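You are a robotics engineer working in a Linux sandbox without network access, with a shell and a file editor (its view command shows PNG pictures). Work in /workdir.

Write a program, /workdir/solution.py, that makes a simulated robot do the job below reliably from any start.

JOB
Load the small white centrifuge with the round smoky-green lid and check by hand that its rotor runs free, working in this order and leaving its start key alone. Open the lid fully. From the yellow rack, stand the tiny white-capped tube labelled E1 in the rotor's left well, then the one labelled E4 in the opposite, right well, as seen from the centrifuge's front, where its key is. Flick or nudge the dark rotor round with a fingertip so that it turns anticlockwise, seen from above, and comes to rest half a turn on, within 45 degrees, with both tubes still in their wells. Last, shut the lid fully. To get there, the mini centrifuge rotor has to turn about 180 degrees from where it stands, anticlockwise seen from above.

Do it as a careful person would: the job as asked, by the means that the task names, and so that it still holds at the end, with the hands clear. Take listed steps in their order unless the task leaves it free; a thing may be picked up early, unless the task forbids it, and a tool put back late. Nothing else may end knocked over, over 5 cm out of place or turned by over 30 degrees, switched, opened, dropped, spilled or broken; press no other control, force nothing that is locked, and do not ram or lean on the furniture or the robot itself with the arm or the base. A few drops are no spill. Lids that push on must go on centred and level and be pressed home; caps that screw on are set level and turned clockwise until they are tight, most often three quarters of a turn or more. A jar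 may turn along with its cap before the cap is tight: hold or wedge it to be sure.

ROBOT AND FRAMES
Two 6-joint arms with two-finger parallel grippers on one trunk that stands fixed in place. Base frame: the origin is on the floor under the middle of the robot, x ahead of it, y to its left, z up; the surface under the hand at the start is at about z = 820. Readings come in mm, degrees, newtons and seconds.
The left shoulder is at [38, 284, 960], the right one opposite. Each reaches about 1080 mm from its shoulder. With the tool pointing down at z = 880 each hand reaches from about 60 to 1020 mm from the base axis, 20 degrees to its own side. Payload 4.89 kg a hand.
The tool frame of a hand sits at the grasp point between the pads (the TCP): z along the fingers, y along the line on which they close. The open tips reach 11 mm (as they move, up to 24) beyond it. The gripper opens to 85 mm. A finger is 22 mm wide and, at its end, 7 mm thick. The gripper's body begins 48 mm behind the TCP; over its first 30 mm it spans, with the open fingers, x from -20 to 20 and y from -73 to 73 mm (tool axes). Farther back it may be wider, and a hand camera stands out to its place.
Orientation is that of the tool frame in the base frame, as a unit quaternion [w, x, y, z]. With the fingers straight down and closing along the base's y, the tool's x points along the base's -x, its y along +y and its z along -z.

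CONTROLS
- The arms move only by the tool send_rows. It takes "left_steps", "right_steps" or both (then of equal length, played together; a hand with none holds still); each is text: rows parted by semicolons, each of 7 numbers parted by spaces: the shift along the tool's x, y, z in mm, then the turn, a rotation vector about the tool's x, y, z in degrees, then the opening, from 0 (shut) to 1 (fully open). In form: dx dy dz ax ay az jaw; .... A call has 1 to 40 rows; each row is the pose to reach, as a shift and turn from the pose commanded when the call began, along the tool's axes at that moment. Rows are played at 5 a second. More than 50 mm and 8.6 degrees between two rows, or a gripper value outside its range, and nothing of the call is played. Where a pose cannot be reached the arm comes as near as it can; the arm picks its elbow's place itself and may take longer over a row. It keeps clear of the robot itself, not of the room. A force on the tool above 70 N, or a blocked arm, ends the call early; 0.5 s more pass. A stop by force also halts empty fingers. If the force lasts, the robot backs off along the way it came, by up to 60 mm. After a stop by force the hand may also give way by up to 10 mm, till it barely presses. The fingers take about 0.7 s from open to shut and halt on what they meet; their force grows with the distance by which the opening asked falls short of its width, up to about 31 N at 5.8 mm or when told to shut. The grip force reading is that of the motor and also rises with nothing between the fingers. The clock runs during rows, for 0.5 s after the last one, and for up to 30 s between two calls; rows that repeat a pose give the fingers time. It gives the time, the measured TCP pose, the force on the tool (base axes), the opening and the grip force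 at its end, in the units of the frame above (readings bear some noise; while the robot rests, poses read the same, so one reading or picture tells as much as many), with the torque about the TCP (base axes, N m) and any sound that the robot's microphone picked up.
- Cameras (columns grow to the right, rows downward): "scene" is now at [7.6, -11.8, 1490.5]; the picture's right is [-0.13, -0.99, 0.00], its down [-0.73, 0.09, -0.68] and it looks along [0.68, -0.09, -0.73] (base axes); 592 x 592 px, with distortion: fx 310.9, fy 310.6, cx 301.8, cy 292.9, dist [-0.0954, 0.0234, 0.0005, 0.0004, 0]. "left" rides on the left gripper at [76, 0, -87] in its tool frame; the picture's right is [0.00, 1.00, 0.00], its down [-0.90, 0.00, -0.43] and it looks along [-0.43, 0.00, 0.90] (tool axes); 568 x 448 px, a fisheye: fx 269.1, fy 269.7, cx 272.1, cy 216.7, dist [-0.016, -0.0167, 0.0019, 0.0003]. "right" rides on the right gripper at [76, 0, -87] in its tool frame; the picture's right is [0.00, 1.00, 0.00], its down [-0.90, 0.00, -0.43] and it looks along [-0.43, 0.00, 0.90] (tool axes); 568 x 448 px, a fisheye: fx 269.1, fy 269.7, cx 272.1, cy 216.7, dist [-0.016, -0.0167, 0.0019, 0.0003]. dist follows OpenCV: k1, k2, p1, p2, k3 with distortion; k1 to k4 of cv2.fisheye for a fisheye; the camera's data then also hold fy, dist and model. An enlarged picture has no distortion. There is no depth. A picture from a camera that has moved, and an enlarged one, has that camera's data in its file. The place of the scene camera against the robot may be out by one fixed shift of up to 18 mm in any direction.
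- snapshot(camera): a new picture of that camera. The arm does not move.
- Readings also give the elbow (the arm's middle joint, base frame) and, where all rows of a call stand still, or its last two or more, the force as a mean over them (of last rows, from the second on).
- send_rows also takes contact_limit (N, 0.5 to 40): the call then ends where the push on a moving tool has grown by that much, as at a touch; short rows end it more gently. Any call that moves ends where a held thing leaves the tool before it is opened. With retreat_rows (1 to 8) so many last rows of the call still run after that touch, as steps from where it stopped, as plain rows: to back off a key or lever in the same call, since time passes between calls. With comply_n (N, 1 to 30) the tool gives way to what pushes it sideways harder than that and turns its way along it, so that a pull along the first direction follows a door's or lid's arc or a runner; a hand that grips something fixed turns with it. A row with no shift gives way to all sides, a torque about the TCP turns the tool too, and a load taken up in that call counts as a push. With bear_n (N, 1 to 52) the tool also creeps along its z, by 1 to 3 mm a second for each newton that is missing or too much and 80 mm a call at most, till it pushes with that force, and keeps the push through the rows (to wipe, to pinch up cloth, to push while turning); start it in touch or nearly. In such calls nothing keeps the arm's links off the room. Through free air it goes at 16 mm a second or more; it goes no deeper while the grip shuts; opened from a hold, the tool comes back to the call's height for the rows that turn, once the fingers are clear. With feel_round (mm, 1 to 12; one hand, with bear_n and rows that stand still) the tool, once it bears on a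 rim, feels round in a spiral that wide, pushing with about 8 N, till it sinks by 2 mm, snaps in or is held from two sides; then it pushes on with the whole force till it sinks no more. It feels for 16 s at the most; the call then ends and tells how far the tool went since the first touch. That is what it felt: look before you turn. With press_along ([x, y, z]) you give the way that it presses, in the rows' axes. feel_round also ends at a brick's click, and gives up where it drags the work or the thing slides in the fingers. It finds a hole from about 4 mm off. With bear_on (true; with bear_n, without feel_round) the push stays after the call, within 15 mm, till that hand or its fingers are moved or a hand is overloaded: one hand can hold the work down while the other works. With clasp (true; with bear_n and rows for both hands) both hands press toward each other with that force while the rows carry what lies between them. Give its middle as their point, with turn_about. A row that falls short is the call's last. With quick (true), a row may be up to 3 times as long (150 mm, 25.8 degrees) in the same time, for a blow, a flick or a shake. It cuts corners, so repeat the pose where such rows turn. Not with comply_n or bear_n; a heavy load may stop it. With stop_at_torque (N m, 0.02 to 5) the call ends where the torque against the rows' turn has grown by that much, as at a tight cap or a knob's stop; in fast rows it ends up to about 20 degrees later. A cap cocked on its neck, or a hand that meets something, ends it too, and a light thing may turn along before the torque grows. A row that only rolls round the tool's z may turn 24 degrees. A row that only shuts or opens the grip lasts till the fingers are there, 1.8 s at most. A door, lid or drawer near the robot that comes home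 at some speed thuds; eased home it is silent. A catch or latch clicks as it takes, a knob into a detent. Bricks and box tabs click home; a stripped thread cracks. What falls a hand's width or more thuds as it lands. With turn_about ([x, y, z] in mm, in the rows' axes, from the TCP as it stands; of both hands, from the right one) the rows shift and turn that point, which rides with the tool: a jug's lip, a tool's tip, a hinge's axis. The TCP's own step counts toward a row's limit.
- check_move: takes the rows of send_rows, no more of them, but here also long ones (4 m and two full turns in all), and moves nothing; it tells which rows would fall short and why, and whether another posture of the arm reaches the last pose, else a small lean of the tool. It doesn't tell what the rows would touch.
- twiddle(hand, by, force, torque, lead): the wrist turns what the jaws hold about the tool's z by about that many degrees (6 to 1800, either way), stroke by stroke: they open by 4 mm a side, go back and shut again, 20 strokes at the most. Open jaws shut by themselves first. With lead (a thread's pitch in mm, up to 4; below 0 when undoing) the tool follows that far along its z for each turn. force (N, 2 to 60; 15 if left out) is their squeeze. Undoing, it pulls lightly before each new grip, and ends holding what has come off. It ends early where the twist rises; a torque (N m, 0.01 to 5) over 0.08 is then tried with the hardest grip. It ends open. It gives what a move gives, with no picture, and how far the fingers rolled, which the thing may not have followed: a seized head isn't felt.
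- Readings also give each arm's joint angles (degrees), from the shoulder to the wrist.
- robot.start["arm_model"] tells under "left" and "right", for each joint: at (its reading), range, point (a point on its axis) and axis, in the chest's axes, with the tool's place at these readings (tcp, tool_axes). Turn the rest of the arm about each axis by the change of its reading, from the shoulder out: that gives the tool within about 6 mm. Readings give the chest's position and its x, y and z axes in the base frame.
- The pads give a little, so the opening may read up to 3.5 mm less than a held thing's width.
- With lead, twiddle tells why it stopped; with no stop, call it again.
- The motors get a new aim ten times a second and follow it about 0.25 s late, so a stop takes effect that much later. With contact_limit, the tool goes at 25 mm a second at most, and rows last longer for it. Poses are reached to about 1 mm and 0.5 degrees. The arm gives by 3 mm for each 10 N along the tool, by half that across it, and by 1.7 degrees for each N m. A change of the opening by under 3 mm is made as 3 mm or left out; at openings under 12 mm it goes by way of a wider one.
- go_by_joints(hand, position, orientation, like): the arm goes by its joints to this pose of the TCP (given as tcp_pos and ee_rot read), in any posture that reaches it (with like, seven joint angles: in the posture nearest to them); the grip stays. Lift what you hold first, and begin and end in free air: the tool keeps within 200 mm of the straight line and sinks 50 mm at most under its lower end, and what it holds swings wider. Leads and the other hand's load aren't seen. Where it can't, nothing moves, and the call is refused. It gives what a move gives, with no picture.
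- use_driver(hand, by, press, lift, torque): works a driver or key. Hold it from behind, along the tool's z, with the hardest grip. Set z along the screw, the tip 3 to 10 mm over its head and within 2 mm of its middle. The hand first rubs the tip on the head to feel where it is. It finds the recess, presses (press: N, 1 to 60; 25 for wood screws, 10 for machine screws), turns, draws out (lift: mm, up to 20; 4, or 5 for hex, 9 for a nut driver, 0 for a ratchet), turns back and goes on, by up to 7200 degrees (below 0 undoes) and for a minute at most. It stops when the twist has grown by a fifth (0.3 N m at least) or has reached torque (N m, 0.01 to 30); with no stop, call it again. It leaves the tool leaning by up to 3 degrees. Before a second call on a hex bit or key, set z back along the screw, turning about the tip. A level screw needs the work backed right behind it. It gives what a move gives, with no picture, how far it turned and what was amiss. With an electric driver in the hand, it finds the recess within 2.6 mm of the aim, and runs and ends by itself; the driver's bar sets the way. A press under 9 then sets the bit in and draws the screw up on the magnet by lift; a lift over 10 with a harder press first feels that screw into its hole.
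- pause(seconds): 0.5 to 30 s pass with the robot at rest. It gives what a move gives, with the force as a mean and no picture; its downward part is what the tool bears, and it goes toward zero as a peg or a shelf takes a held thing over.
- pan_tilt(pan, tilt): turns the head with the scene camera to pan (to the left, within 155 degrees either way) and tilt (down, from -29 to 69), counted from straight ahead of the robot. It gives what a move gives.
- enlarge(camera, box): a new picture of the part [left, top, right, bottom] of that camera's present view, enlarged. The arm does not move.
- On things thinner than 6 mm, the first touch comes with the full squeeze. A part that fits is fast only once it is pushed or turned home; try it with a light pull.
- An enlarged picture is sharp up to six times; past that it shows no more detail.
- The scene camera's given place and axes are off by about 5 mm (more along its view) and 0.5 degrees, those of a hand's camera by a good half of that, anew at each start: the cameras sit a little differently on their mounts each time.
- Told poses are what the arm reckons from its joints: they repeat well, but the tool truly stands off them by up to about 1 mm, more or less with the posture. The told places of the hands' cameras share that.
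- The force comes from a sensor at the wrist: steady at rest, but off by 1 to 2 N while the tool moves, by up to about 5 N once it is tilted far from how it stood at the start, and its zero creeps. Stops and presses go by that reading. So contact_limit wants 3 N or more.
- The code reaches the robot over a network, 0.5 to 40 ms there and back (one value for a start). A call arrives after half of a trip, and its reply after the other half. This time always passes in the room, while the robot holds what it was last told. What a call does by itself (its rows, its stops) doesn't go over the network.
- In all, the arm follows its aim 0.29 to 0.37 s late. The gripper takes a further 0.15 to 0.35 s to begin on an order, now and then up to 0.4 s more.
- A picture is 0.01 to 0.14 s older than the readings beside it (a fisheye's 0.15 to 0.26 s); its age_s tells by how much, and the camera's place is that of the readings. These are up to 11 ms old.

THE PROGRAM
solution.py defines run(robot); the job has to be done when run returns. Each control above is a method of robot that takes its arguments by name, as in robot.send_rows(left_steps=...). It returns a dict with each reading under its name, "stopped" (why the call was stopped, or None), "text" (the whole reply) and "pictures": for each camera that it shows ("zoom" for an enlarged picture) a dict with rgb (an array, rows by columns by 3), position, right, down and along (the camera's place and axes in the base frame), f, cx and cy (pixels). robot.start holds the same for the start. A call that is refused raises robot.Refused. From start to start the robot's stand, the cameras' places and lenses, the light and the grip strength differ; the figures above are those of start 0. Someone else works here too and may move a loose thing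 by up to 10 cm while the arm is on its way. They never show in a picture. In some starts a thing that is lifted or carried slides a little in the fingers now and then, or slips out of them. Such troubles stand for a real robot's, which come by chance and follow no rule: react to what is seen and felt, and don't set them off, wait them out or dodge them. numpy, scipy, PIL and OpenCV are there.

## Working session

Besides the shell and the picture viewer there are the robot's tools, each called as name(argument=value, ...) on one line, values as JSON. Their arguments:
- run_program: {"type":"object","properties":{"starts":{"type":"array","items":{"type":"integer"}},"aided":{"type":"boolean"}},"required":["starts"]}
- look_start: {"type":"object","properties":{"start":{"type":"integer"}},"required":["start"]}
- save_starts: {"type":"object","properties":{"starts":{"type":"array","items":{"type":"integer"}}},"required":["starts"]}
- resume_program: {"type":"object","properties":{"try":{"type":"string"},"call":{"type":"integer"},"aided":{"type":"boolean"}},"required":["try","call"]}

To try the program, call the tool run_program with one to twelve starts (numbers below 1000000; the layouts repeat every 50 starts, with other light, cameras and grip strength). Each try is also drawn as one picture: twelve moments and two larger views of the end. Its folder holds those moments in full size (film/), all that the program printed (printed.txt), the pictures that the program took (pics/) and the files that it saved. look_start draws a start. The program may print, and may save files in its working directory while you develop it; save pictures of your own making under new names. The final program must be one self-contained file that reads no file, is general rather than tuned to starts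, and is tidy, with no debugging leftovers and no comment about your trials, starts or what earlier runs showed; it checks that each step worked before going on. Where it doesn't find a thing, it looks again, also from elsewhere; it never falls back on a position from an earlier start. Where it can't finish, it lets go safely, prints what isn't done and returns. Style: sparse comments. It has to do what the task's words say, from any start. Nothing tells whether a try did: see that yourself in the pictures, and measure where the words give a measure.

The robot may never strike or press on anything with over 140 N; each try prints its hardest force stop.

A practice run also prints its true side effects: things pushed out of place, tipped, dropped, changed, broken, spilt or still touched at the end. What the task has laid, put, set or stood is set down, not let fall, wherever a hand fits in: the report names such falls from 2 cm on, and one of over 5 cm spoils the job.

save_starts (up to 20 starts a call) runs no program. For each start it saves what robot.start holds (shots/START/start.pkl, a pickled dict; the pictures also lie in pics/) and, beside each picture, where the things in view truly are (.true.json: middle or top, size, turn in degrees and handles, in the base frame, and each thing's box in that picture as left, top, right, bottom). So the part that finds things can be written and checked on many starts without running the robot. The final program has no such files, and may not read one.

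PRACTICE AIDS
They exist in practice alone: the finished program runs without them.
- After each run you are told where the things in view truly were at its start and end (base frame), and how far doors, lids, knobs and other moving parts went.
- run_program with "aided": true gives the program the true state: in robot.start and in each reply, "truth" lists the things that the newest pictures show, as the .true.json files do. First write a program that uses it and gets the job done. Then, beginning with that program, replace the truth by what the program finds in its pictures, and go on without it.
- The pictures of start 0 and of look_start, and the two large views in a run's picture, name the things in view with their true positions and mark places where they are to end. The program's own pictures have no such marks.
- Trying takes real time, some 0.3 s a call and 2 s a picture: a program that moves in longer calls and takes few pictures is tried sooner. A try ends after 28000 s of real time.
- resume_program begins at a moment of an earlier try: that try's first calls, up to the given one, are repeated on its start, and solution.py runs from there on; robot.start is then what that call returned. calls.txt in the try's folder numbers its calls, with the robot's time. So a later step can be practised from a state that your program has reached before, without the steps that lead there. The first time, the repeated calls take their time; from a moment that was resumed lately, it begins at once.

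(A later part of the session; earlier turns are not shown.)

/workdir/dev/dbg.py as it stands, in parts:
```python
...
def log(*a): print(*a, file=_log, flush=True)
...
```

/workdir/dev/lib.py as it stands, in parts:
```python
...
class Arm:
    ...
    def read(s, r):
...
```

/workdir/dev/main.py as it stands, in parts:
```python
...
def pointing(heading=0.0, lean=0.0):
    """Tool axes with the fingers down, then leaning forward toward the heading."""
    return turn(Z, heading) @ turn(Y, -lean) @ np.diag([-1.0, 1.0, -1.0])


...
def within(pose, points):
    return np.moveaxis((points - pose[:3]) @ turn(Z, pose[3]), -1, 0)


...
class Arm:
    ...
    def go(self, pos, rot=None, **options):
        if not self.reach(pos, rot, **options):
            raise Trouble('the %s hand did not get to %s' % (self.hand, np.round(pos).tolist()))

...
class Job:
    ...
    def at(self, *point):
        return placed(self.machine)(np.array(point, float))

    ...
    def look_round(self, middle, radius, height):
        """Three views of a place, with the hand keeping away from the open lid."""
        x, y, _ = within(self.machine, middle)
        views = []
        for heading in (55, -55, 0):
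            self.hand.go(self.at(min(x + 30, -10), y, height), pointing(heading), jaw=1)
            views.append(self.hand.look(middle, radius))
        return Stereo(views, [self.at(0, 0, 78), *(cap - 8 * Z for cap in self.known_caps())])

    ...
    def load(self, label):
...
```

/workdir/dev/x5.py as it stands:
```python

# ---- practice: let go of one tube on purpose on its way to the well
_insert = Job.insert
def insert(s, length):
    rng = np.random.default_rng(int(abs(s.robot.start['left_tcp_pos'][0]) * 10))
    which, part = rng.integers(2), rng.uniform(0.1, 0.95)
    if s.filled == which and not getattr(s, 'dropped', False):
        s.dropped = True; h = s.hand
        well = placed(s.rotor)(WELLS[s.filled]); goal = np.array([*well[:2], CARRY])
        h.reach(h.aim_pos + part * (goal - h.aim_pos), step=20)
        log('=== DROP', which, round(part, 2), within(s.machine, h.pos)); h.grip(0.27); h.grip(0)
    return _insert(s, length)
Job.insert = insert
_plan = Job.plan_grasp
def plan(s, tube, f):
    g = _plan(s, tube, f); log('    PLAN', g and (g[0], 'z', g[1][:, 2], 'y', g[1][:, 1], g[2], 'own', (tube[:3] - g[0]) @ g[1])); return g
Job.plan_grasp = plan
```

run_program(starts=[50,51,52,53,54,55], aided=true)

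```text
start 50: the program ran to its end; ended at 601 s after 294 calls; force stops 0; side effects: none; picture: runs/032_start50/film.png
truly, at the start (base frame, mm): mini centrifuge lid middle [761.0, 50.0, 935.0], turned to -0.0 degrees (shut 0.0, open 100.0); micro tube middle [610.0, 91.0, 849.0], turned -84.0 degrees; micro tube middle [610.0, 29.0, 849.0], turned -104.0 degrees; sample tube middle [616.0, 242.0, 879.0], turned -100.0 degrees; sample tube middle [616.0, 271.0, 879.0], turned -92.0 degrees; sample tube middle [616.0, 300.0, 879.0], turned -75.0 degrees; lab spoon middle [595.0, -282.0, 822.0], turned -90.0 degrees; sample tube middle [616.0, 329.0, 879.0], turned -74.0 degrees; micro tube rack middle [620.0, 60.0, 831.0], turned -90.0 degrees; sample tube middle [616.0, 358.0, 879.0], turned -115.0 degrees
truly, at the end (base frame, mm): mini centrifuge lid middle [761.0, 50.0, 935.0], turned to -0.0 degrees (shut 0.0, open 100.0); micro tube middle [764.0, 16.0, 897.0], turned 94.0 degrees; mini centrifuge left well top [764.0, 16.0, 872.0], turned 88.0 degrees; micro tube middle [767.0, 84.0, 897.0], turned 71.0 degrees; mini centrifuge right well top [766.0, 84.0, 872.0], turned 88.0 degrees; mini centrifuge rotor middle [765.0, 50.0, 876.0], turned to 177.7 degrees (shut 0.0, open 360.0); sample tube middle [616.0, 329.0, 879.0], turned -74.0 degrees; sample tube middle [616.0, 358.0, 879.0], turned -115.0 degrees; sample tube middle [616.0, 300.0, 879.0], turned -75.0 degrees; sample tube middle [616.0, 271.0, 879.0], turned -92.0 degrees; sample tube middle [616.0, 242.0, 879.0], turned -100.0 degrees; sample tube middle [645.0, 329.0, 879.0], turned -102.0 degrees; sample tube middle [645.0, 358.0, 879.0], turned -101.0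 degrees; tube rack middle [630.0, 300.0, 847.0], turned -90.0 degrees; lab spoon middle [595.0, -282.0, 822.0], turned -90.0 degrees; lab timer add key middle [648.0, -393.0, 843.0], slid to -0.0 (shut 0.0, open 2.0)
truly, parts that move: mini centrifuge lid turns from 0 (shut) to 100 (open) degrees: -0 at the start, -0 to 100 on the way, -0 at the end; block heater setpoint dial turns from 0 (shut) to 270 (open) degrees: 0 at the start, 0 to 0 on the way, 0 at the end; block heater power switch turns from -7 (shut) to 7 (open) degrees: -7 at the start, -7 to -7 on the way, -7 at the end; lab timer add key slides from 0 (shut) to 2 (open) mm: -0 at the start, -0 to -0 on the way, -0 at the end; lab timer start key slides from 0 (shut) to 2 (open) mm: -0 at the start, -0 to -0 on the way, -0 at the end; lab timer clear key slides from 0 (shut) to 2 (open) mm: -0 at the start, -0 to -0 on the way, -0 at the end; mini centrifuge start key slides from 0 (shut) to 2 (open) mm: -0 at the start, -0 to -0 on the way, -0 at the end; mini centrifuge rotor turns from 0 (shut) to 360 (open) degrees: 0 at the start, -0.1 to 177.7 on the way, 177.7 at the end
Done: both tubes are loaded, the rotor ran free for half a turn and the lid is shut.

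start 51: the program ran to its end; ended at 219 s after 112 calls; force stops 0; side effects: none; picture: runs/032_start51/film.png
truly, at the start (base frame, mm): mini centrifuge lid middle [661.0, 0.0, 935.0], turned to -0.0 degrees (shut 0.0, open 100.0); micro tube middle [510.0, 41.0, 849.0], turned -84.0 degrees; micro tube middle [510.0, -21.0, 849.0], turned -104.0 degrees; sample tube middle [516.0, 192.0, 879.0], turned -100.0 degrees; sample tube middle [516.0, 221.0, 879.0], turned -92.0 degrees; sample tube middle [516.0, 250.0, 879.0], turned -75.0 degrees; lab bottle middle [850.0, 141.0, 1206.0], turned -71.0 degrees; lab bottle middle [849.0, 240.0, 1206.0], turned -89.0 degrees; sample tube middle [516.0, 279.0, 879.0], turned -74.0 degrees; sample tube middle [545.0, 279.0, 879.0], turned -102.0 degrees; block heater power switch middle [594.0, 186.0, 866.0], turned to -7.0 degrees (shut -7.0, open 7.0); sample tube middle [516.0, 308.0, 879.0], turned -115.0 degrees; sample tube middle [545.0, 308.0, 879.0], turned -101.0 degrees; block heater setpoint dial middle [591.0, 242.0, 862.0], turned to 0.0 degrees (shut 0.0, open 270.0); reagent bottle middle [837.0, 19.0, 1190.0], turned -82.0 degrees; tube rack middle [530.0, 250.0, 847.0], turned -90.0 degrees
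truly, at the end (base frame, mm): mini centrifuge lid middle [760.0, 0.0, 1012.0], turned to 100.0 degrees (shut 0.0, open 100.0); micro tube middle [630.0, 44.0, 871.0], turned 127.0 degrees; mini centrifuge left well top [665.0, 34.0, 872.0], turned -90.0 degrees; micro tube middle [510.0, -21.0, 849.0], turned -104.0 degrees; mini centrifuge right well top [665.0, -34.0, 872.0], turned -90.0 degrees; mini centrifuge rotor middle [665.0, 0.0, 876.0], turned to -0.5 degrees (shut 0.0, open 360.0); sample tube middle [516.0, 308.0, 879.0], turned -115.0 degrees; sample tube middle [516.0, 279.0, 879.0], turned -74.0 degrees; sample tube middle [545.0, 308.0, 879.0], turned -101.0 degrees; sample tube middle [516.0, 250.0, 879.0], turned -75.0 degrees; sample tube middle [545.0, 279.0, 879.0], turned -102.0 degrees; sample tube middle [516.0, 221.0, 879.0], turned -92.0 degrees; sample tube middle [516.0, 192.0, 879.0], turned -100.0 degrees; tube rack middle [530.0, 250.0, 847.0], turned -90.0 degrees; block heater setpoint dial middle [591.0, 242.0, 862.0], turned to 0.0 degrees (shut 0.0, open 270.0); lab spoon middle [495.0, -332.0, 822.0], turned -90.0 degrees
truly, parts that move: mini centrifuge lid turns from 0 (shut) to 100 (open) degrees: -0 at the start, -0 to 100 on the way, 100 at the end; block heater power switch turns from -7 (shut) to 7 (open) degrees: -7 at the start, -7 to -7 on the way, -7 at the end; block heater setpoint dial turns from 0 (shut) to 270 (open) degrees: 0 at the start, 0 to 0 on the way, 0 at the end; lab timer add key slides from 0 (shut) to 2 (open) mm: -0 at the start, -0 to -0 on the way, -0 at the end; lab timer start key slides from 0 (shut) to 2 (open) mm: -0 at the start, -0 to -0 on the way, -0 at the end; mini centrifuge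 start key slides from 0 (shut) to 2 (open) mm: -0 at the start, -0 to -0 on the way, -0 at the end; mini centrifuge rotor turns from 0 (shut) to 360 (open) degrees: 0 at the start, -0.5 to 0 on the way, -0.5 at the end
Stopped because a tube has slipped out and is not to be seen. Not done: stand E1 in the left well; stand E4 in the right well; turn the rotor half a turn; shut the lid.

start 52: the program ran to its end; ended at 581 s after 281 calls; force stops 0; side effects: none; picture: runs/032_start52/film.png
truly, at the start (base frame, mm): mini centrifuge lid middle [761.0, 0.0, 935.0], turned to -0.0 degrees (shut 0.0, open 100.0); micro tube middle [610.0, 41.0, 849.0], turned -84.0 degrees; micro tube middle [610.0, -21.0, 849.0], turned -104.0 degrees
truly, at the end (base frame, mm): mini centrifuge lid middle [761.0, 0.0, 935.0], turned to -0.0 degrees (shut 0.0, open 100.0); micro tube middle [764.0, -34.0, 897.0], turned 100.0 degrees; mini centrifuge left well top [764.0, -34.0, 872.0], turned 88.0 degrees; micro tube middle [766.0, 33.0, 897.0], turned -138.0 degrees; mini centrifuge right well top [766.0, 34.0, 872.0], turned 88.0 degrees; mini centrifuge rotor middle [765.0, 0.0, 876.0], turned to 178.0 degrees (shut 0.0, open 360.0); sample tube middle [616.0, 308.0, 879.0], turned -115.0 degrees; sample tube middle [616.0, 279.0, 879.0], turned -74.0 degrees; sample tube middle [616.0, 250.0, 879.0], turned -75.0 degrees; sample tube middle [616.0, 221.0, 879.0], turned -92.0 degrees; sample tube middle [645.0, 308.0, 879.0], turned -101.0 degrees; sample tube middle [645.0, 279.0, 879.0], turned -102.0 degrees; sample tube middle [616.0, 192.0, 879.0], turned -100.0 degrees; lab spoon middle [595.0, -332.0, 822.0], turned -90.0 degrees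; tube rack middle [630.0, 250.0, 847.0], turned -90.0 degrees; block heater setpoint dial middle [691.0, 242.0, 862.0], turned to 0.0 degrees (shut 0.0, open 270.0)
truly, parts that move: mini centrifuge lid turns from 0 (shut) to 100 (open) degrees: -0 at the start, -0 to 100 on the way, -0 at the end; block heater setpoint dial turns from 0 (shut) to 270 (open) degrees: 0 at the start, 0 to 0 on the way, 0 at the end; block heater power switch turns from -7 (shut) to 7 (open) degrees: -7 at the start, -7 to -7 on the way, -7 at the end; lab timer add key slides from 0 (shut) to 2 (open) mm: -0 at the start, -0 to -0 on the way, -0 at the end; lab timer start key slides from 0 (shut) to 2 (open) mm: -0 at the start, -0 to -0 on the way, -0 at the end; mini centrifuge start key slides from 0 (shut) to 2 (open) mm: -0 at the start, -0 to -0 on the way, -0 at the end; mini centrifuge rotor turns from 0 (shut) to 360 (open) degrees: 0 at the start, -0.2 to 178 on the way, 178 at the end; middle island cupboard left drawer slides from 0 (shut) to 390 (open) mm: 0 at the start, 0 to 0 on the way, 0 at the end
Done: both tubes are loaded, the rotor ran free for half a turn and the lid is shut.

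start 53: the program ran to its end; ended at 247 s after 134 calls; force stops 0; side effects: none; picture: runs/032_start53/film.png
truly, at the start (base frame, mm): mini centrifuge lid middle [711.0, 50.0, 935.0], turned to -0.0 degrees (shut 0.0, open 100.0); micro tube middle [560.0, 91.0, 849.0], turned -84.0 degrees; micro tube middle [560.0, 29.0, 849.0], turned -104.0 degrees; sample tube middle [566.0, 242.0, 879.0], turned -100.0 degrees; sample tube middle [566.0, 271.0, 879.0], turned -92.0 degrees; sample tube middle [566.0, 300.0, 879.0], turned -75.0 degrees; sample tube middle [566.0, 329.0, 879.0], turned -74.0 degrees
truly, at the end (base frame, mm): mini centrifuge lid middle [810.0, 50.0, 1012.0], turned to 100.0 degrees (shut 0.0, open 100.0); micro tube middle [716.0, 83.0, 897.0], turned -83.0 degrees; mini centrifuge left well top [716.0, 84.0, 872.0], turned -91.0 degrees; micro tube middle [699.0, 102.0, 871.0], turned -70.0 degrees; mini centrifuge right well top [715.0, 16.0, 872.0], turned -91.0 degrees; mini centrifuge rotor middle [715.0, 50.0, 876.0], turned to -0.8 degrees (shut 0.0, open 360.0); sample tube middle [566.0, 329.0, 879.0], turned -74.0 degrees; sample tube middle [566.0, 358.0, 879.0], turned -115.0 degrees; sample tube middle [566.0, 300.0, 879.0], turned -75.0 degrees; sample tube middle [566.0, 271.0, 879.0], turned -92.0 degrees; sample tube middle [566.0, 242.0, 879.0], turned -100.0 degrees; sample tube middle [595.0, 329.0, 879.0], turned -102.0 degrees; sample tube middle [595.0, 358.0, 879.0], turned -101.0 degrees; tube rack middle [580.0, 300.0, 847.0], turned -90.0 degrees; lab spoon middle [545.0, -282.0, 822.0], turned -90.0 degrees; lab timer add key middle [598.0, -394.0, 843.0], slid to -0.0 (shut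 0.0, open 2.0)
truly, parts that move: mini centrifuge lid turns from 0 (shut) to 100 (open) degrees: -0 at the start, -0 to 100 on the way, 100 at the end; block heater setpoint dial turns from 0 (shut) to 270 (open) degrees: 0 at the start, 0 to 0 on the way, 0 at the end; block heater power switch turns from -7 (shut) to 7 (open) degrees: -7 at the start, -7 to -7 on the way, -7 at the end; mini centrifuge start key slides from 0 (shut) to 2 (open) mm: -0 at the start, -0 to -0 on the way, -0 at the end; mini centrifuge rotor turns from 0 (shut) to 360 (open) degrees: 0 at the start, -0.8 to 0 on the way, -0.8 at the end; middle island cupboard left drawer slides from 0 (shut) to 390 (open) mm: 0 at the start, 0 to 0 on the way, 0 at the end; lab timer add key slides from 0 (shut) to 2 (open) mm: -0 at the start, -0 to -0 on the way, -0 at the end
Stopped because a tube has slipped out and is not to be seen. Not done: stand E4 in the right well; turn the rotor half a turn; shut the lid.

start 54: the program ran to its end; ended at 262 s after 141 calls; force stops 0; side effects: none; picture: runs/032_start54/film.png
truly, at the start (base frame, mm): mini centrifuge lid middle [711.0, -50.0, 935.0], turned to -0.0 degrees (shut 0.0, open 100.0); micro tube middle [560.0, -9.0, 849.0], turned -84.0 degrees; micro tube middle [560.0, -71.0, 849.0], turned -104.0 degrees; sample tube middle [566.0, 229.0, 879.0], turned -74.0 degrees; sample tube middle [566.0, 200.0, 879.0], turned -75.0 degrees; sample tube middle [566.0, 258.0, 879.0], turned -115.0 degrees; sample tube middle [566.0, 171.0, 879.0], turned -92.0 degrees; sample tube middle [595.0, 229.0, 879.0], turned -102.0 degrees; sample tube middle [595.0, 258.0, 879.0], turned -101.0 degrees; sample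 tube middle [566.0, 142.0, 879.0], turned -100.0 degrees; beaker middle [650.0, -400.0, 857.0], turned -90.0 degrees; reagent bottle middle [890.0, -356.0, 1190.0], turned -70.0 degrees; reagent bottle middle [887.0, -276.0, 1190.0], turned -95.0 degrees; lab spoon middle [545.0, -382.0, 822.0], turned -90.0 degrees; reagent bottle middle [887.0, -431.0, 1190.0], turned -73.0 degrees; tube rack middle [580.0, 200.0, 847.0], turned -90.0 degrees
truly, at the end (base frame, mm): mini centrifuge lid middle [810.0, -50.0, 1012.0], turned to 100.0 degrees (shut 0.0, open 100.0); micro tube middle [715.0, -16.0, 897.0], turned -83.0 degrees; mini centrifuge left well top [715.0, -16.0, 872.0], turned -90.0 degrees; mini centrifuge rotor middle [715.0, -50.0, 876.0], turned to -0.2 degrees (shut 0.0, open 360.0); sample tube middle [566.0, 258.0, 879.0], turned -115.0 degrees; sample tube middle [566.0, 229.0, 879.0], turned -74.0 degrees; sample tube middle [595.0, 258.0, 879.0], turned -101.0 degrees; sample tube middle [566.0, 200.0, 879.0], turned -75.0 degrees; sample tube middle [595.0, 229.0, 879.0], turned -102.0 degrees; sample tube middle [566.0, 171.0, 879.0], turned -92.0 degrees; sample tube middle [566.0, 142.0, 879.0], turned -100.0 degrees; lab spoon middle [545.0, -382.0, 822.0], turned -90.0 degrees; tube rack middle [580.0, 200.0, 847.0], turned -90.0 degrees; beaker middle [590.0, 460.0, 857.0], turned -90.0 degrees; beaker middle [650.0, -400.0, 857.0], turned -90.0 degrees; block heater setpoint dial middle [641.0, 192.0, 862.0], turned to 0.0 degrees (shut 0.0, open 270.0)
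truly, parts that move: mini centrifuge lid turns from 0 (shut) to 100 (open) degrees: -0 at the start, -0 to 100 on the way, 100 at the end; lab timer add key slides from 0 (shut) to 2 (open) mm: -0 at the start, -0 to -0 on the way, -0 at the end; block heater setpoint dial turns from 0 (shut) to 270 (open) degrees: 0 at the start, 0 to 0 on the way, 0 at the end; block heater power switch turns from -7 (shut) to 7 (open) degrees: -7 at the start, -7 to -7 on the way, -7 at the end; mini centrifuge start key slides from 0 (shut) to 2 (open) mm: -0 at the start, -0 to -0 on the way, -0 at the end; mini centrifuge rotor turns from 0 (shut) to 360 (open) degrees: 0 at the start, -0.2 to 0 on the way, -0.2 at the end; middle island cupboard left drawer slides from 0 (shut) to 390 (open) mm: 0 at the start, 0 to 0 on the way, 0 at the end
Stopped because a tube has slipped out and is not to be seen. Not done: stand E4 in the right well; turn the rotor half a turn; shut the lid.

start 55: the program ran to its end; ended at 564 s after 273 calls; force stops 0; side effects: none; picture: runs/032_start55/film.png
truly, at the start (base frame, mm): mini centrifuge lid middle [711.0, 0.0, 935.0], turned to -0.0 degrees (shut 0.0, open 100.0); micro tube middle [560.0, 41.0, 849.0], turned -84.0 degrees; micro tube middle [560.0, -21.0, 849.0], turned -104.0 degrees; sample tube middle [566.0, 192.0, 879.0], turned -100.0 degrees; sample tube middle [566.0, 221.0, 879.0], turned -92.0 degrees; sample tube middle [566.0, 250.0, 879.0], turned -75.0 degrees; sample tube middle [566.0, 279.0, 879.0], turned -74.0 degrees; sample tube middle [566.0, 308.0, 879.0], turned -115.0 degrees; sample tube middle [595.0, 279.0, 879.0], turned -102.0 degrees; sample tube middle [595.0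, 308.0, 879.0], turned -101.0 degrees; tube rack middle [580.0, 250.0, 847.0], turned -90.0 degrees; block heater power switch middle [644.0, 186.0, 866.0], turned to -7.0 degrees (shut -7.0, open 7.0); block heater setpoint dial middle [641.0, 242.0, 862.0], turned to 0.0 degrees (shut 0.0, open 270.0)
truly, at the end (base frame, mm): mini centrifuge lid middle [712.0, 0.0, 935.0], turned to -0.0 degrees (shut 0.0, open 100.0); micro tube middle [715.0, -34.0, 897.0], turned 95.0 degrees; mini centrifuge left well top [715.0, -34.0, 872.0], turned 89.0 degrees; micro tube middle [716.0, 33.0, 897.0], turned -137.0 degrees; mini centrifuge right well top [716.0, 34.0, 872.0], turned 89.0 degrees; mini centrifuge rotor middle [716.0, 0.0, 876.0], turned to 178.7 degrees (shut 0.0, open 360.0); sample tube middle [566.0, 308.0, 879.0], turned -115.0 degrees; sample tube middle [566.0, 279.0, 879.0], turned -74.0 degrees; sample tube middle [566.0, 250.0, 879.0], turned -75.0 degrees; sample tube middle [595.0, 308.0, 879.0], turned -101.0 degrees; sample tube middle [595.0, 279.0, 879.0], turned -102.0 degrees; sample tube middle [566.0, 221.0, 879.0], turned -92.0 degrees; sample tube middle [566.0, 192.0, 879.0], turned -100.0 degrees; tube rack middle [580.0, 250.0, 847.0], turned -90.0 degrees; lab spoon middle [545.0, -332.0, 822.0], turned -90.0 degrees; block heater setpoint dial middle [641.0, 242.0, 862.0], turned to 0.0 degrees (shut 0.0, open 270.0)
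truly, parts that move: mini centrifuge lid turns from 0 (shut) to 100 (open) degrees: -0 at the start, -0 to 100 on the way, -0 at the end; block heater power switch turns from -7 (shut) to 7 (open) degrees: -7 at the start, -7 to -7 on the way, -7 at the end; block heater setpoint dial turns from 0 (shut) to 270 (open) degrees: 0 at the start, 0 to 0 on the way, 0 at the end; lab timer add key slides from 0 (shut) to 2 (open) mm: -0 at the start, -0 to -0 on the way, -0 at the end; lab timer start key slides from 0 (shut) to 2 (open) mm: -0 at the start, -0 to -0 on the way, -0 at the end; mini centrifuge start key slides from 0 (shut) to 2 (open) mm: -0 at the start, -0 to -0 on the way, -0 at the end; mini centrifuge rotor turns from 0 (shut) to 360 (open) degrees: 0 at the start, -0.2 to 178.7 on the way, 178.7 at the end; middle island cupboard left drawer slides from 0 (shut) to 390 (open) mm: 0 at the start, 0 to 0 on the way, 0 at the end
Done: both tubes are loaded, the rotor ran free for half a turn and the lid is shut.
```

```bash
cd /workdir; for s in 50 51 52 53 54 55; do echo "== $s"; grep -h "=== DROP" runs/032_start$s/log.txt; grep -A14 "=== DROP" runs/032_start$s/log.txt | grep PIC | head -1 | sed 's/.*}//' ; grep "fit_loose" runs/032_start$s/log.txt | cut -c1-100 | head -8; done; ls runs/032_start54 | head -50
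```

```text
== 50
=== DROP 1 0.32 [-104.85  -25.99  191.7 ]
 [([765.0, 84.0, 897.0], 0), ([657.0, 40.0, 826.0], 88)]
    fit_loose [657.04  58.41 823.32 269.4    1.8 ] 0.85784847
    fit_loose [657.62  59.16 821.72 268.74  -3.63] 0.85831684
    fit_loose [656.57  58.46 821.38 269.82   0.  ] 0.8218991
    fit_loose [657.3   59.71 824.68 269.14  -1.35] 0.86335355
    fit_loose [464.93  63.89 823.16  -4.16   4.8 ] 0.7886388
    fit_loose [466.29  64.14 825.92  -4.2    1.8 ] 0.89597255
    fit_loose [441.33 121.18 823.92 308.32   6.  ] 0.7906943
    fit_loose [442.23 120.92 823.06 307.52  -2.64] 0.88247675
== 51
=== DROP 0 0.66 [-53.2  35.8 192.1]
 [([630.0, 44.0, 871.0], 88), ([510.0, -21.0, 849.0], 0)]
    fit_loose [572.19 -68.36 857.   304.08  85.95] 0.3839027
    fit_loose [572.28  65.66 860.98 254.92  32.16] 0.39834407
    fit_loose [498.1  -22.75 890.18   3.04  85.29] 0.4014969
    fit_loose [560.82 -72.88 873.44  27.32  73.95] 0.35748658
    fit_loose [555.52 237.94 864.32  32.48  63.72] 0.5319683
    fit_loose [553.37 235.23 862.   -14.48  84.6 ] 0.4483676
== 52
=== DROP 1 0.21 [-123.74  -24.54  191.9 ]
 [([765.0, 34.0, 897.0], 0), ([559.0, -52.0, 826.0], 88)]
    fit_loose [573.93 -64.07 824.84 455.14 -81.6 ] 0.64199406
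    fit_loose [573.72 -62.47 823.62 143.52  -1.74] 0.82300967
    fit_loose [538.98 -33.95 823.68  90.8   -2.04] 0.7518685
    fit_loose [539.09 -33.95 824.7   90.22  -0.39] 0.8313442
    fit_loose [542.02  10.12 864.26 326.56  89.58] 0.7792747
    fit_loose [541.64  10.1  863.78  11.12  89.31] 0.7768996
    fit_loose [577.94  37.46 825.3  209.48   2.58] 0.686275
    fit_loose [577.99  36.98 823.92 209.14  -0.06] 0.8131936
== 53
=== DROP 1 0.63 [-57.2  -29.98 191.9 ]
 [([716.0, 83.0, 897.0], 0), ([699.0, 102.0, 871.0], 87)]
    fit_loose [584.73  57.16 841.48  88.38   2.67] 0.51478577
    fit_loose [717.69  84.56 901.52  17.06  79.2 ] 0.44984332
    fit_loose [555.41  41.49 842.12 446.82   9.39] 0.4355661
    fit_loose [ 541.2  -248.8   820.2   448.6    -8.28] 0.3500543
    fit_loose [658.7  343.68 829.46 207.02 -62.37] 0.59251
    fit_loose [654.59 310.67 860.88 454.48 -42.69] 0.32945183
== 54
=== DROP 1 0.77 [-35.49 -30.83 191.6 ]
 [([715.0, -16.0, 897.0], 0), ([674.0, -87.0, 897.0], 13)]
    fit_loose [ 687.65 -104.83  886.    494.24  -54.72] 0.42474064
    fit_loose [670.97 -88.08 913.8   32.38  78.24] 0.7386422
    fit_loose [670.64 -88.15 914.98  36.54  76.29] 0.5280077
    fit_loose [555.69 -57.28 841.28  85.56  12.6 ] 0.39482784
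    fit_loose [ 617.31 -121.34  846.66  201.72  -70.8 ] 0.33102226
    fit_loose [659.5  245.8  825.82 207.78 -61.23] 0.5526931
    fit_loose [654.69 253.76 874.24 265.7  -17.04] 0.35531628
== 55
=== DROP 1 0.28 [-112.4   -24.86  191.4 ]
 [([716.0, 34.0, 897.0], 0), ([597.0, -12.0, 826.0], 88)]
    fit_loose [600.18   6.65 820.52 266.4  -10.02] 0.7021894
    fit_loose [599.26   7.1  823.58 267.94  -4.08] 0.7432833
    fit_loose [598.61   6.49 827.1  269.62   6.18] 0.84721565
    fit_loose [598.66   7.14 823.6  268.7   -4.02] 0.89011
    fit_loose [528.36 -45.81 825.88 146.9    2.04] 0.81918544
    fit_loose [528.1  -45.32 828.08 147.5    5.97] 0.85169005
    fit_loose [418.92   9.56 828.28   0.62   6.18] 0.7920337
    fit_loose [418.54   9.62 826.04   0.6    1.62] 0.88129544
calls.txt
film
film.png
log.txt
p004.pkl
p006.pkl
p008.pkl
p010.pkl
p012.pkl
p014.pkl
p029.pkl
p034.pkl
p036.pkl
p038.pkl
p040.pkl
p042.pkl
p046.pkl
p049.pkl
p051.pkl
p053.pkl
p061.pkl
p067.pkl
p071.pkl
p073.pkl
p075.pkl
p089.pkl
p091.pkl
p095.pkl
p098.pkl
p100.pkl
p102.pkl
p104.pkl
p106.pkl
p108.pkl
p110.pkl
p112.pkl
p114.pkl
p117.pkl
p119.pkl
p121.pkl
p123.pkl
p125.pkl
p127.pkl
p129.pkl
p131.pkl
p133.pkl
p135.pkl
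p137.pkl
p139.pkl
pics
```

```bash
cd /workdir; grep -A40 "=== DROP" runs/032_start51/log.txt | grep PIC | cut -c1-90 | head -12; grep -A60 "=== DROP" runs/032_start54/log.txt | grep "PIC\|fit_loose" | cut -c1-90 | head -22
python - <<'E'
import pickle,cv2,numpy as np,glob
def pic(d,n): return pickle.load(open('runs/032_start%d/p%03d.pkl'%(d,n),'rb'))['pic']['rgb']
import re
L=open('runs/032_start51/log.txt').read().split('=== DROP')[1]
n=int(re.search(r'#(\d+) PIC',L)[1])
ims=[pic(51,n),pic(54,89),pic(54,110),pic(54,114)]
ims=[cv2.resize(i,(600,600)) for i in ims]
cv2.imwrite('dev/t.png',np.vstack([np.hstack(ims[:2]),np.hstack(ims[2:])])[...,::-1])
E
```

```text
#67 PIC load>tubes_stand>see_rotor {'lid': ([760.0, 0.0], 100.0), 'mini centrifuge': ([658
#69 PIC load>tubes_stand>see_rotor {'lid': ([760.0, 0.0], 100.0), 'mini centrifuge': ([658
#73 PIC load>retrieve>see_rack {'lid': ([760.0, 0.0], 100.0), 'mini centrifuge': ([658.0, 
#76 PIC load>retrieve>find_loose>look_round {'lid': ([760.0, 0.0], 100.0), 'mini centrifug
#78 PIC load>retrieve>find_loose>look_round {'lid': ([760.0, 0.0], 100.0), 'mini centrifug
#80 PIC load>retrieve>find_loose>look_round {'lid': ([760.0, 0.0], 100.0), 'mini centrifug
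#82 PIC load>retrieve>find_loose>look_round {'lid': ([760.0, 0.0], 100.0), 'mini centrifug
#84 PIC load>retrieve>find_loose>look_round {'lid': ([760.0, 0.0], 100.0), 'mini centrifug
#86 PIC load>retrieve>find_loose>look_round {'lid': ([760.0, 0.0], 100.0), 'mini centrifug
#88 PIC load>retrieve>find_loose>look_round {'lid': ([760.0, 0.0], 100.0), 'mini centrifug
#90 PIC load>retrieve>find_loose>look_round {'lid': ([760.0, 0.0], 100.0), 'mini centrifug
#92 PIC load>retrieve>find_loose>look_round {'lid': ([760.0, 0.0], 100.0), 'mini centrifug
#89 PIC load>tubes_stand>see_rotor {'lid': ([810.0, -50.0], 100.0), 'mini centrifuge': ([7
#91 PIC load>tubes_stand>see_rotor {'lid': ([810.0, -50.0], 100.0), 'mini centrifuge': ([7
#95 PIC load>retrieve>see_rack {'lid': ([810.0, -50.0], 100.0), 'mini centrifuge': ([708.0
#98 PIC load>retrieve>find_loose>look_round {'lid': ([810.0, -50.0], 100.0), 'mini centrif
#100 PIC load>retrieve>find_loose>look_round {'lid': ([810.0, -50.0], 100.0), 'mini centri
#102 PIC load>retrieve>find_loose>look_round {'lid': ([810.0, -50.0], 100.0), 'mini centri
    fit_loose [ 687.65 -104.83  886.    494.24  -54.72] 0.42474064
#104 PIC load>retrieve>find_loose>look_round {'lid': ([810.0, -50.0], 100.0), 'mini centri
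#106 PIC load>retrieve>find_loose>look_round {'lid': ([810.0, -50.0], 100.0), 'mini centri
#108 PIC load>retrieve>find_loose>look_round {'lid': ([810.0, -50.0], 100.0), 'mini centri
    fit_loose [670.97 -88.08 913.8   32.38  78.24] 0.7386422
#110 PIC load>retrieve>find_loose>look_round {'lid': ([810.0, -50.0], 100.0), 'mini centri
#112 PIC load>retrieve>find_loose>look_round {'lid': ([810.0, -50.0], 100.0), 'mini centri
#114 PIC load>retrieve>find_loose>look_round {'lid': ([810.0, -50.0], 100.0), 'mini centri
    fit_loose [670.64 -88.15 914.98  36.54  76.29] 0.5280077
#117 PIC load>retrieve>find_loose>look_round {'lid': ([810.0, -50.0], 100.0), 'mini centri
#119 PIC load>retrieve>find_loose>look_round {'lid': ([810.0, -50.0], 100.0), 'mini centri
#121 PIC load>retrieve>find_loose>look_round {'lid': ([810.0, -50.0], 100.0), 'mini centri
    fit_loose [555.69 -57.28 841.28  85.56  12.6 ] 0.39482784
#123 PIC load>retrieve>find_loose>look_round {'lid': ([810.0, -50.0], 100.0), 'mini centri
#125 PIC load>retrieve>find_loose>look_round {'lid': ([810.0, -50.0], 100.0), 'mini centri
#127 PIC load>retrieve>find_loose>look_round {'lid': ([810.0, -50.0], 100.0), 'mini centri
```

View /workdir/dev/t.png

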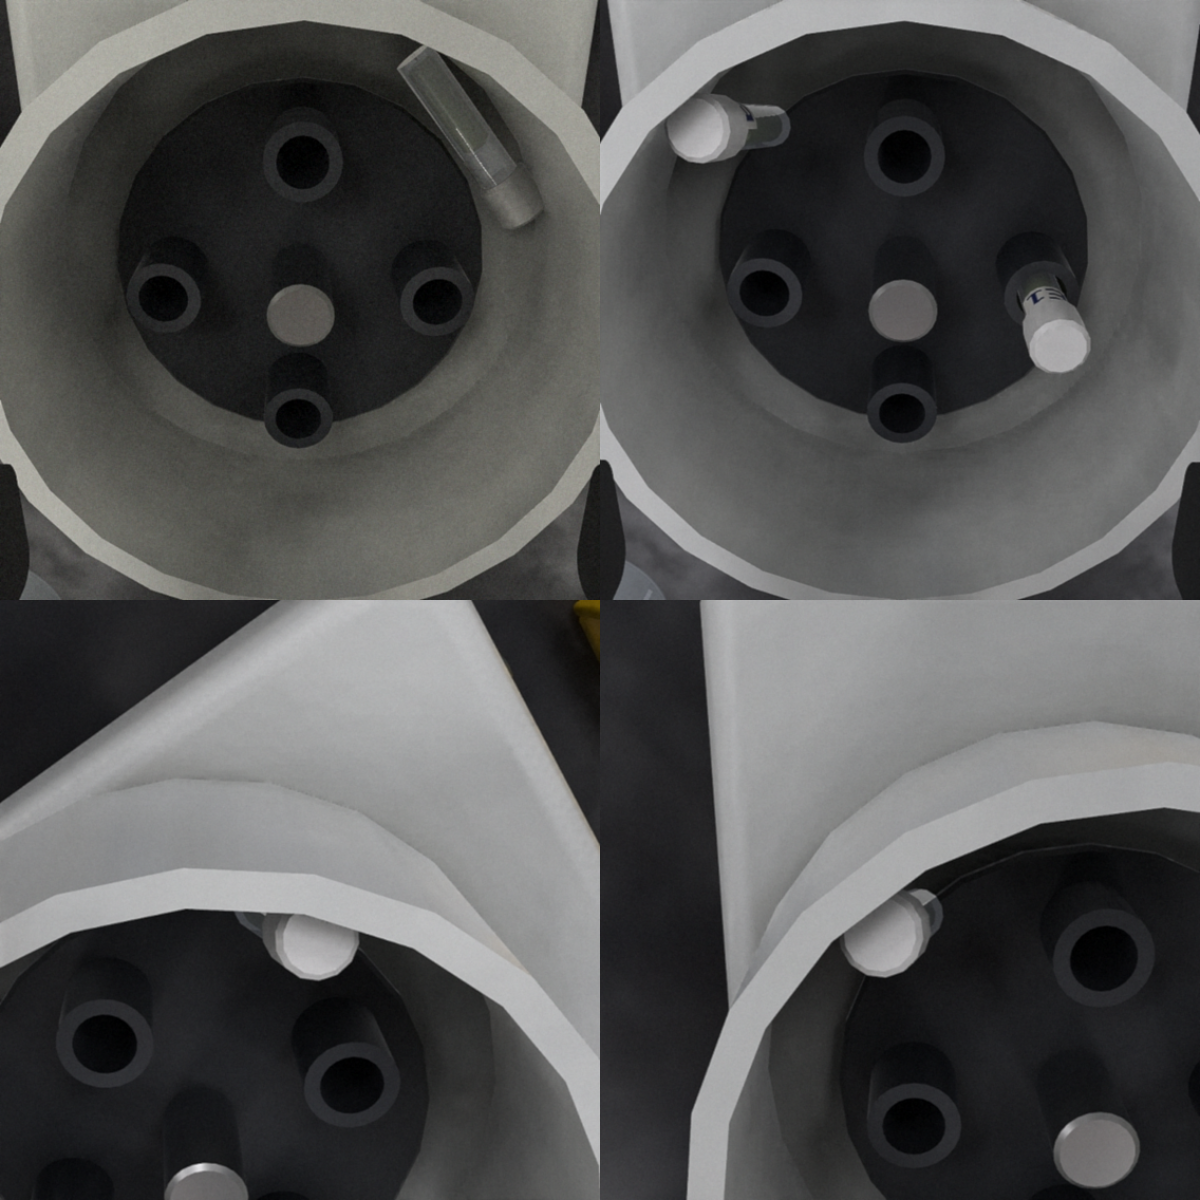

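```bash
cd /workdir; python - <<'E'
s=open('dev/main.py').read()
a='''        """Three views of a place, with the hand keeping away from the open lid."""
        x, y, _ = within(self.machine, middle)
        views = []
        for heading in (55, -55, 0):
            self.hand.go(self.at(min(x + 30, -10), y, height), pointing(heading), jaw=1)
'''
b='''        """Three views of a place, keeping away from the open lid; the bowl is looked into from its middle."""
        x, y, _ = within(self.machine, middle)
        stand = self.at(0, 0, max(height, 170)) if np.hypot(x, y) < 68 else self.at(min(x + 30, -10), y, height)
        views = []
        for heading in (55, -55, 0):
            self.hand.go(stand, pointing(heading), jaw=1)
'''
assert a in s; s=s.replace(a,b)
open('dev/main.py','w').write(s)
s=open('dev/x5.py').read()
s=s.replace("which, part = rng.integers(2), rng.uniform(0.1, 0.95)","which, part = rng.integers(2), rng.uniform(0.1, 0.95)\n    if part < 0.72: part = 0.72 + 0.28 * (part - 0.1) / 0.62")
open('dev/x5.py','w').write(s)
E
cat dev/main.py dev/dbg.py dev/x5.py > solution.py
```

```text
(no output)
```

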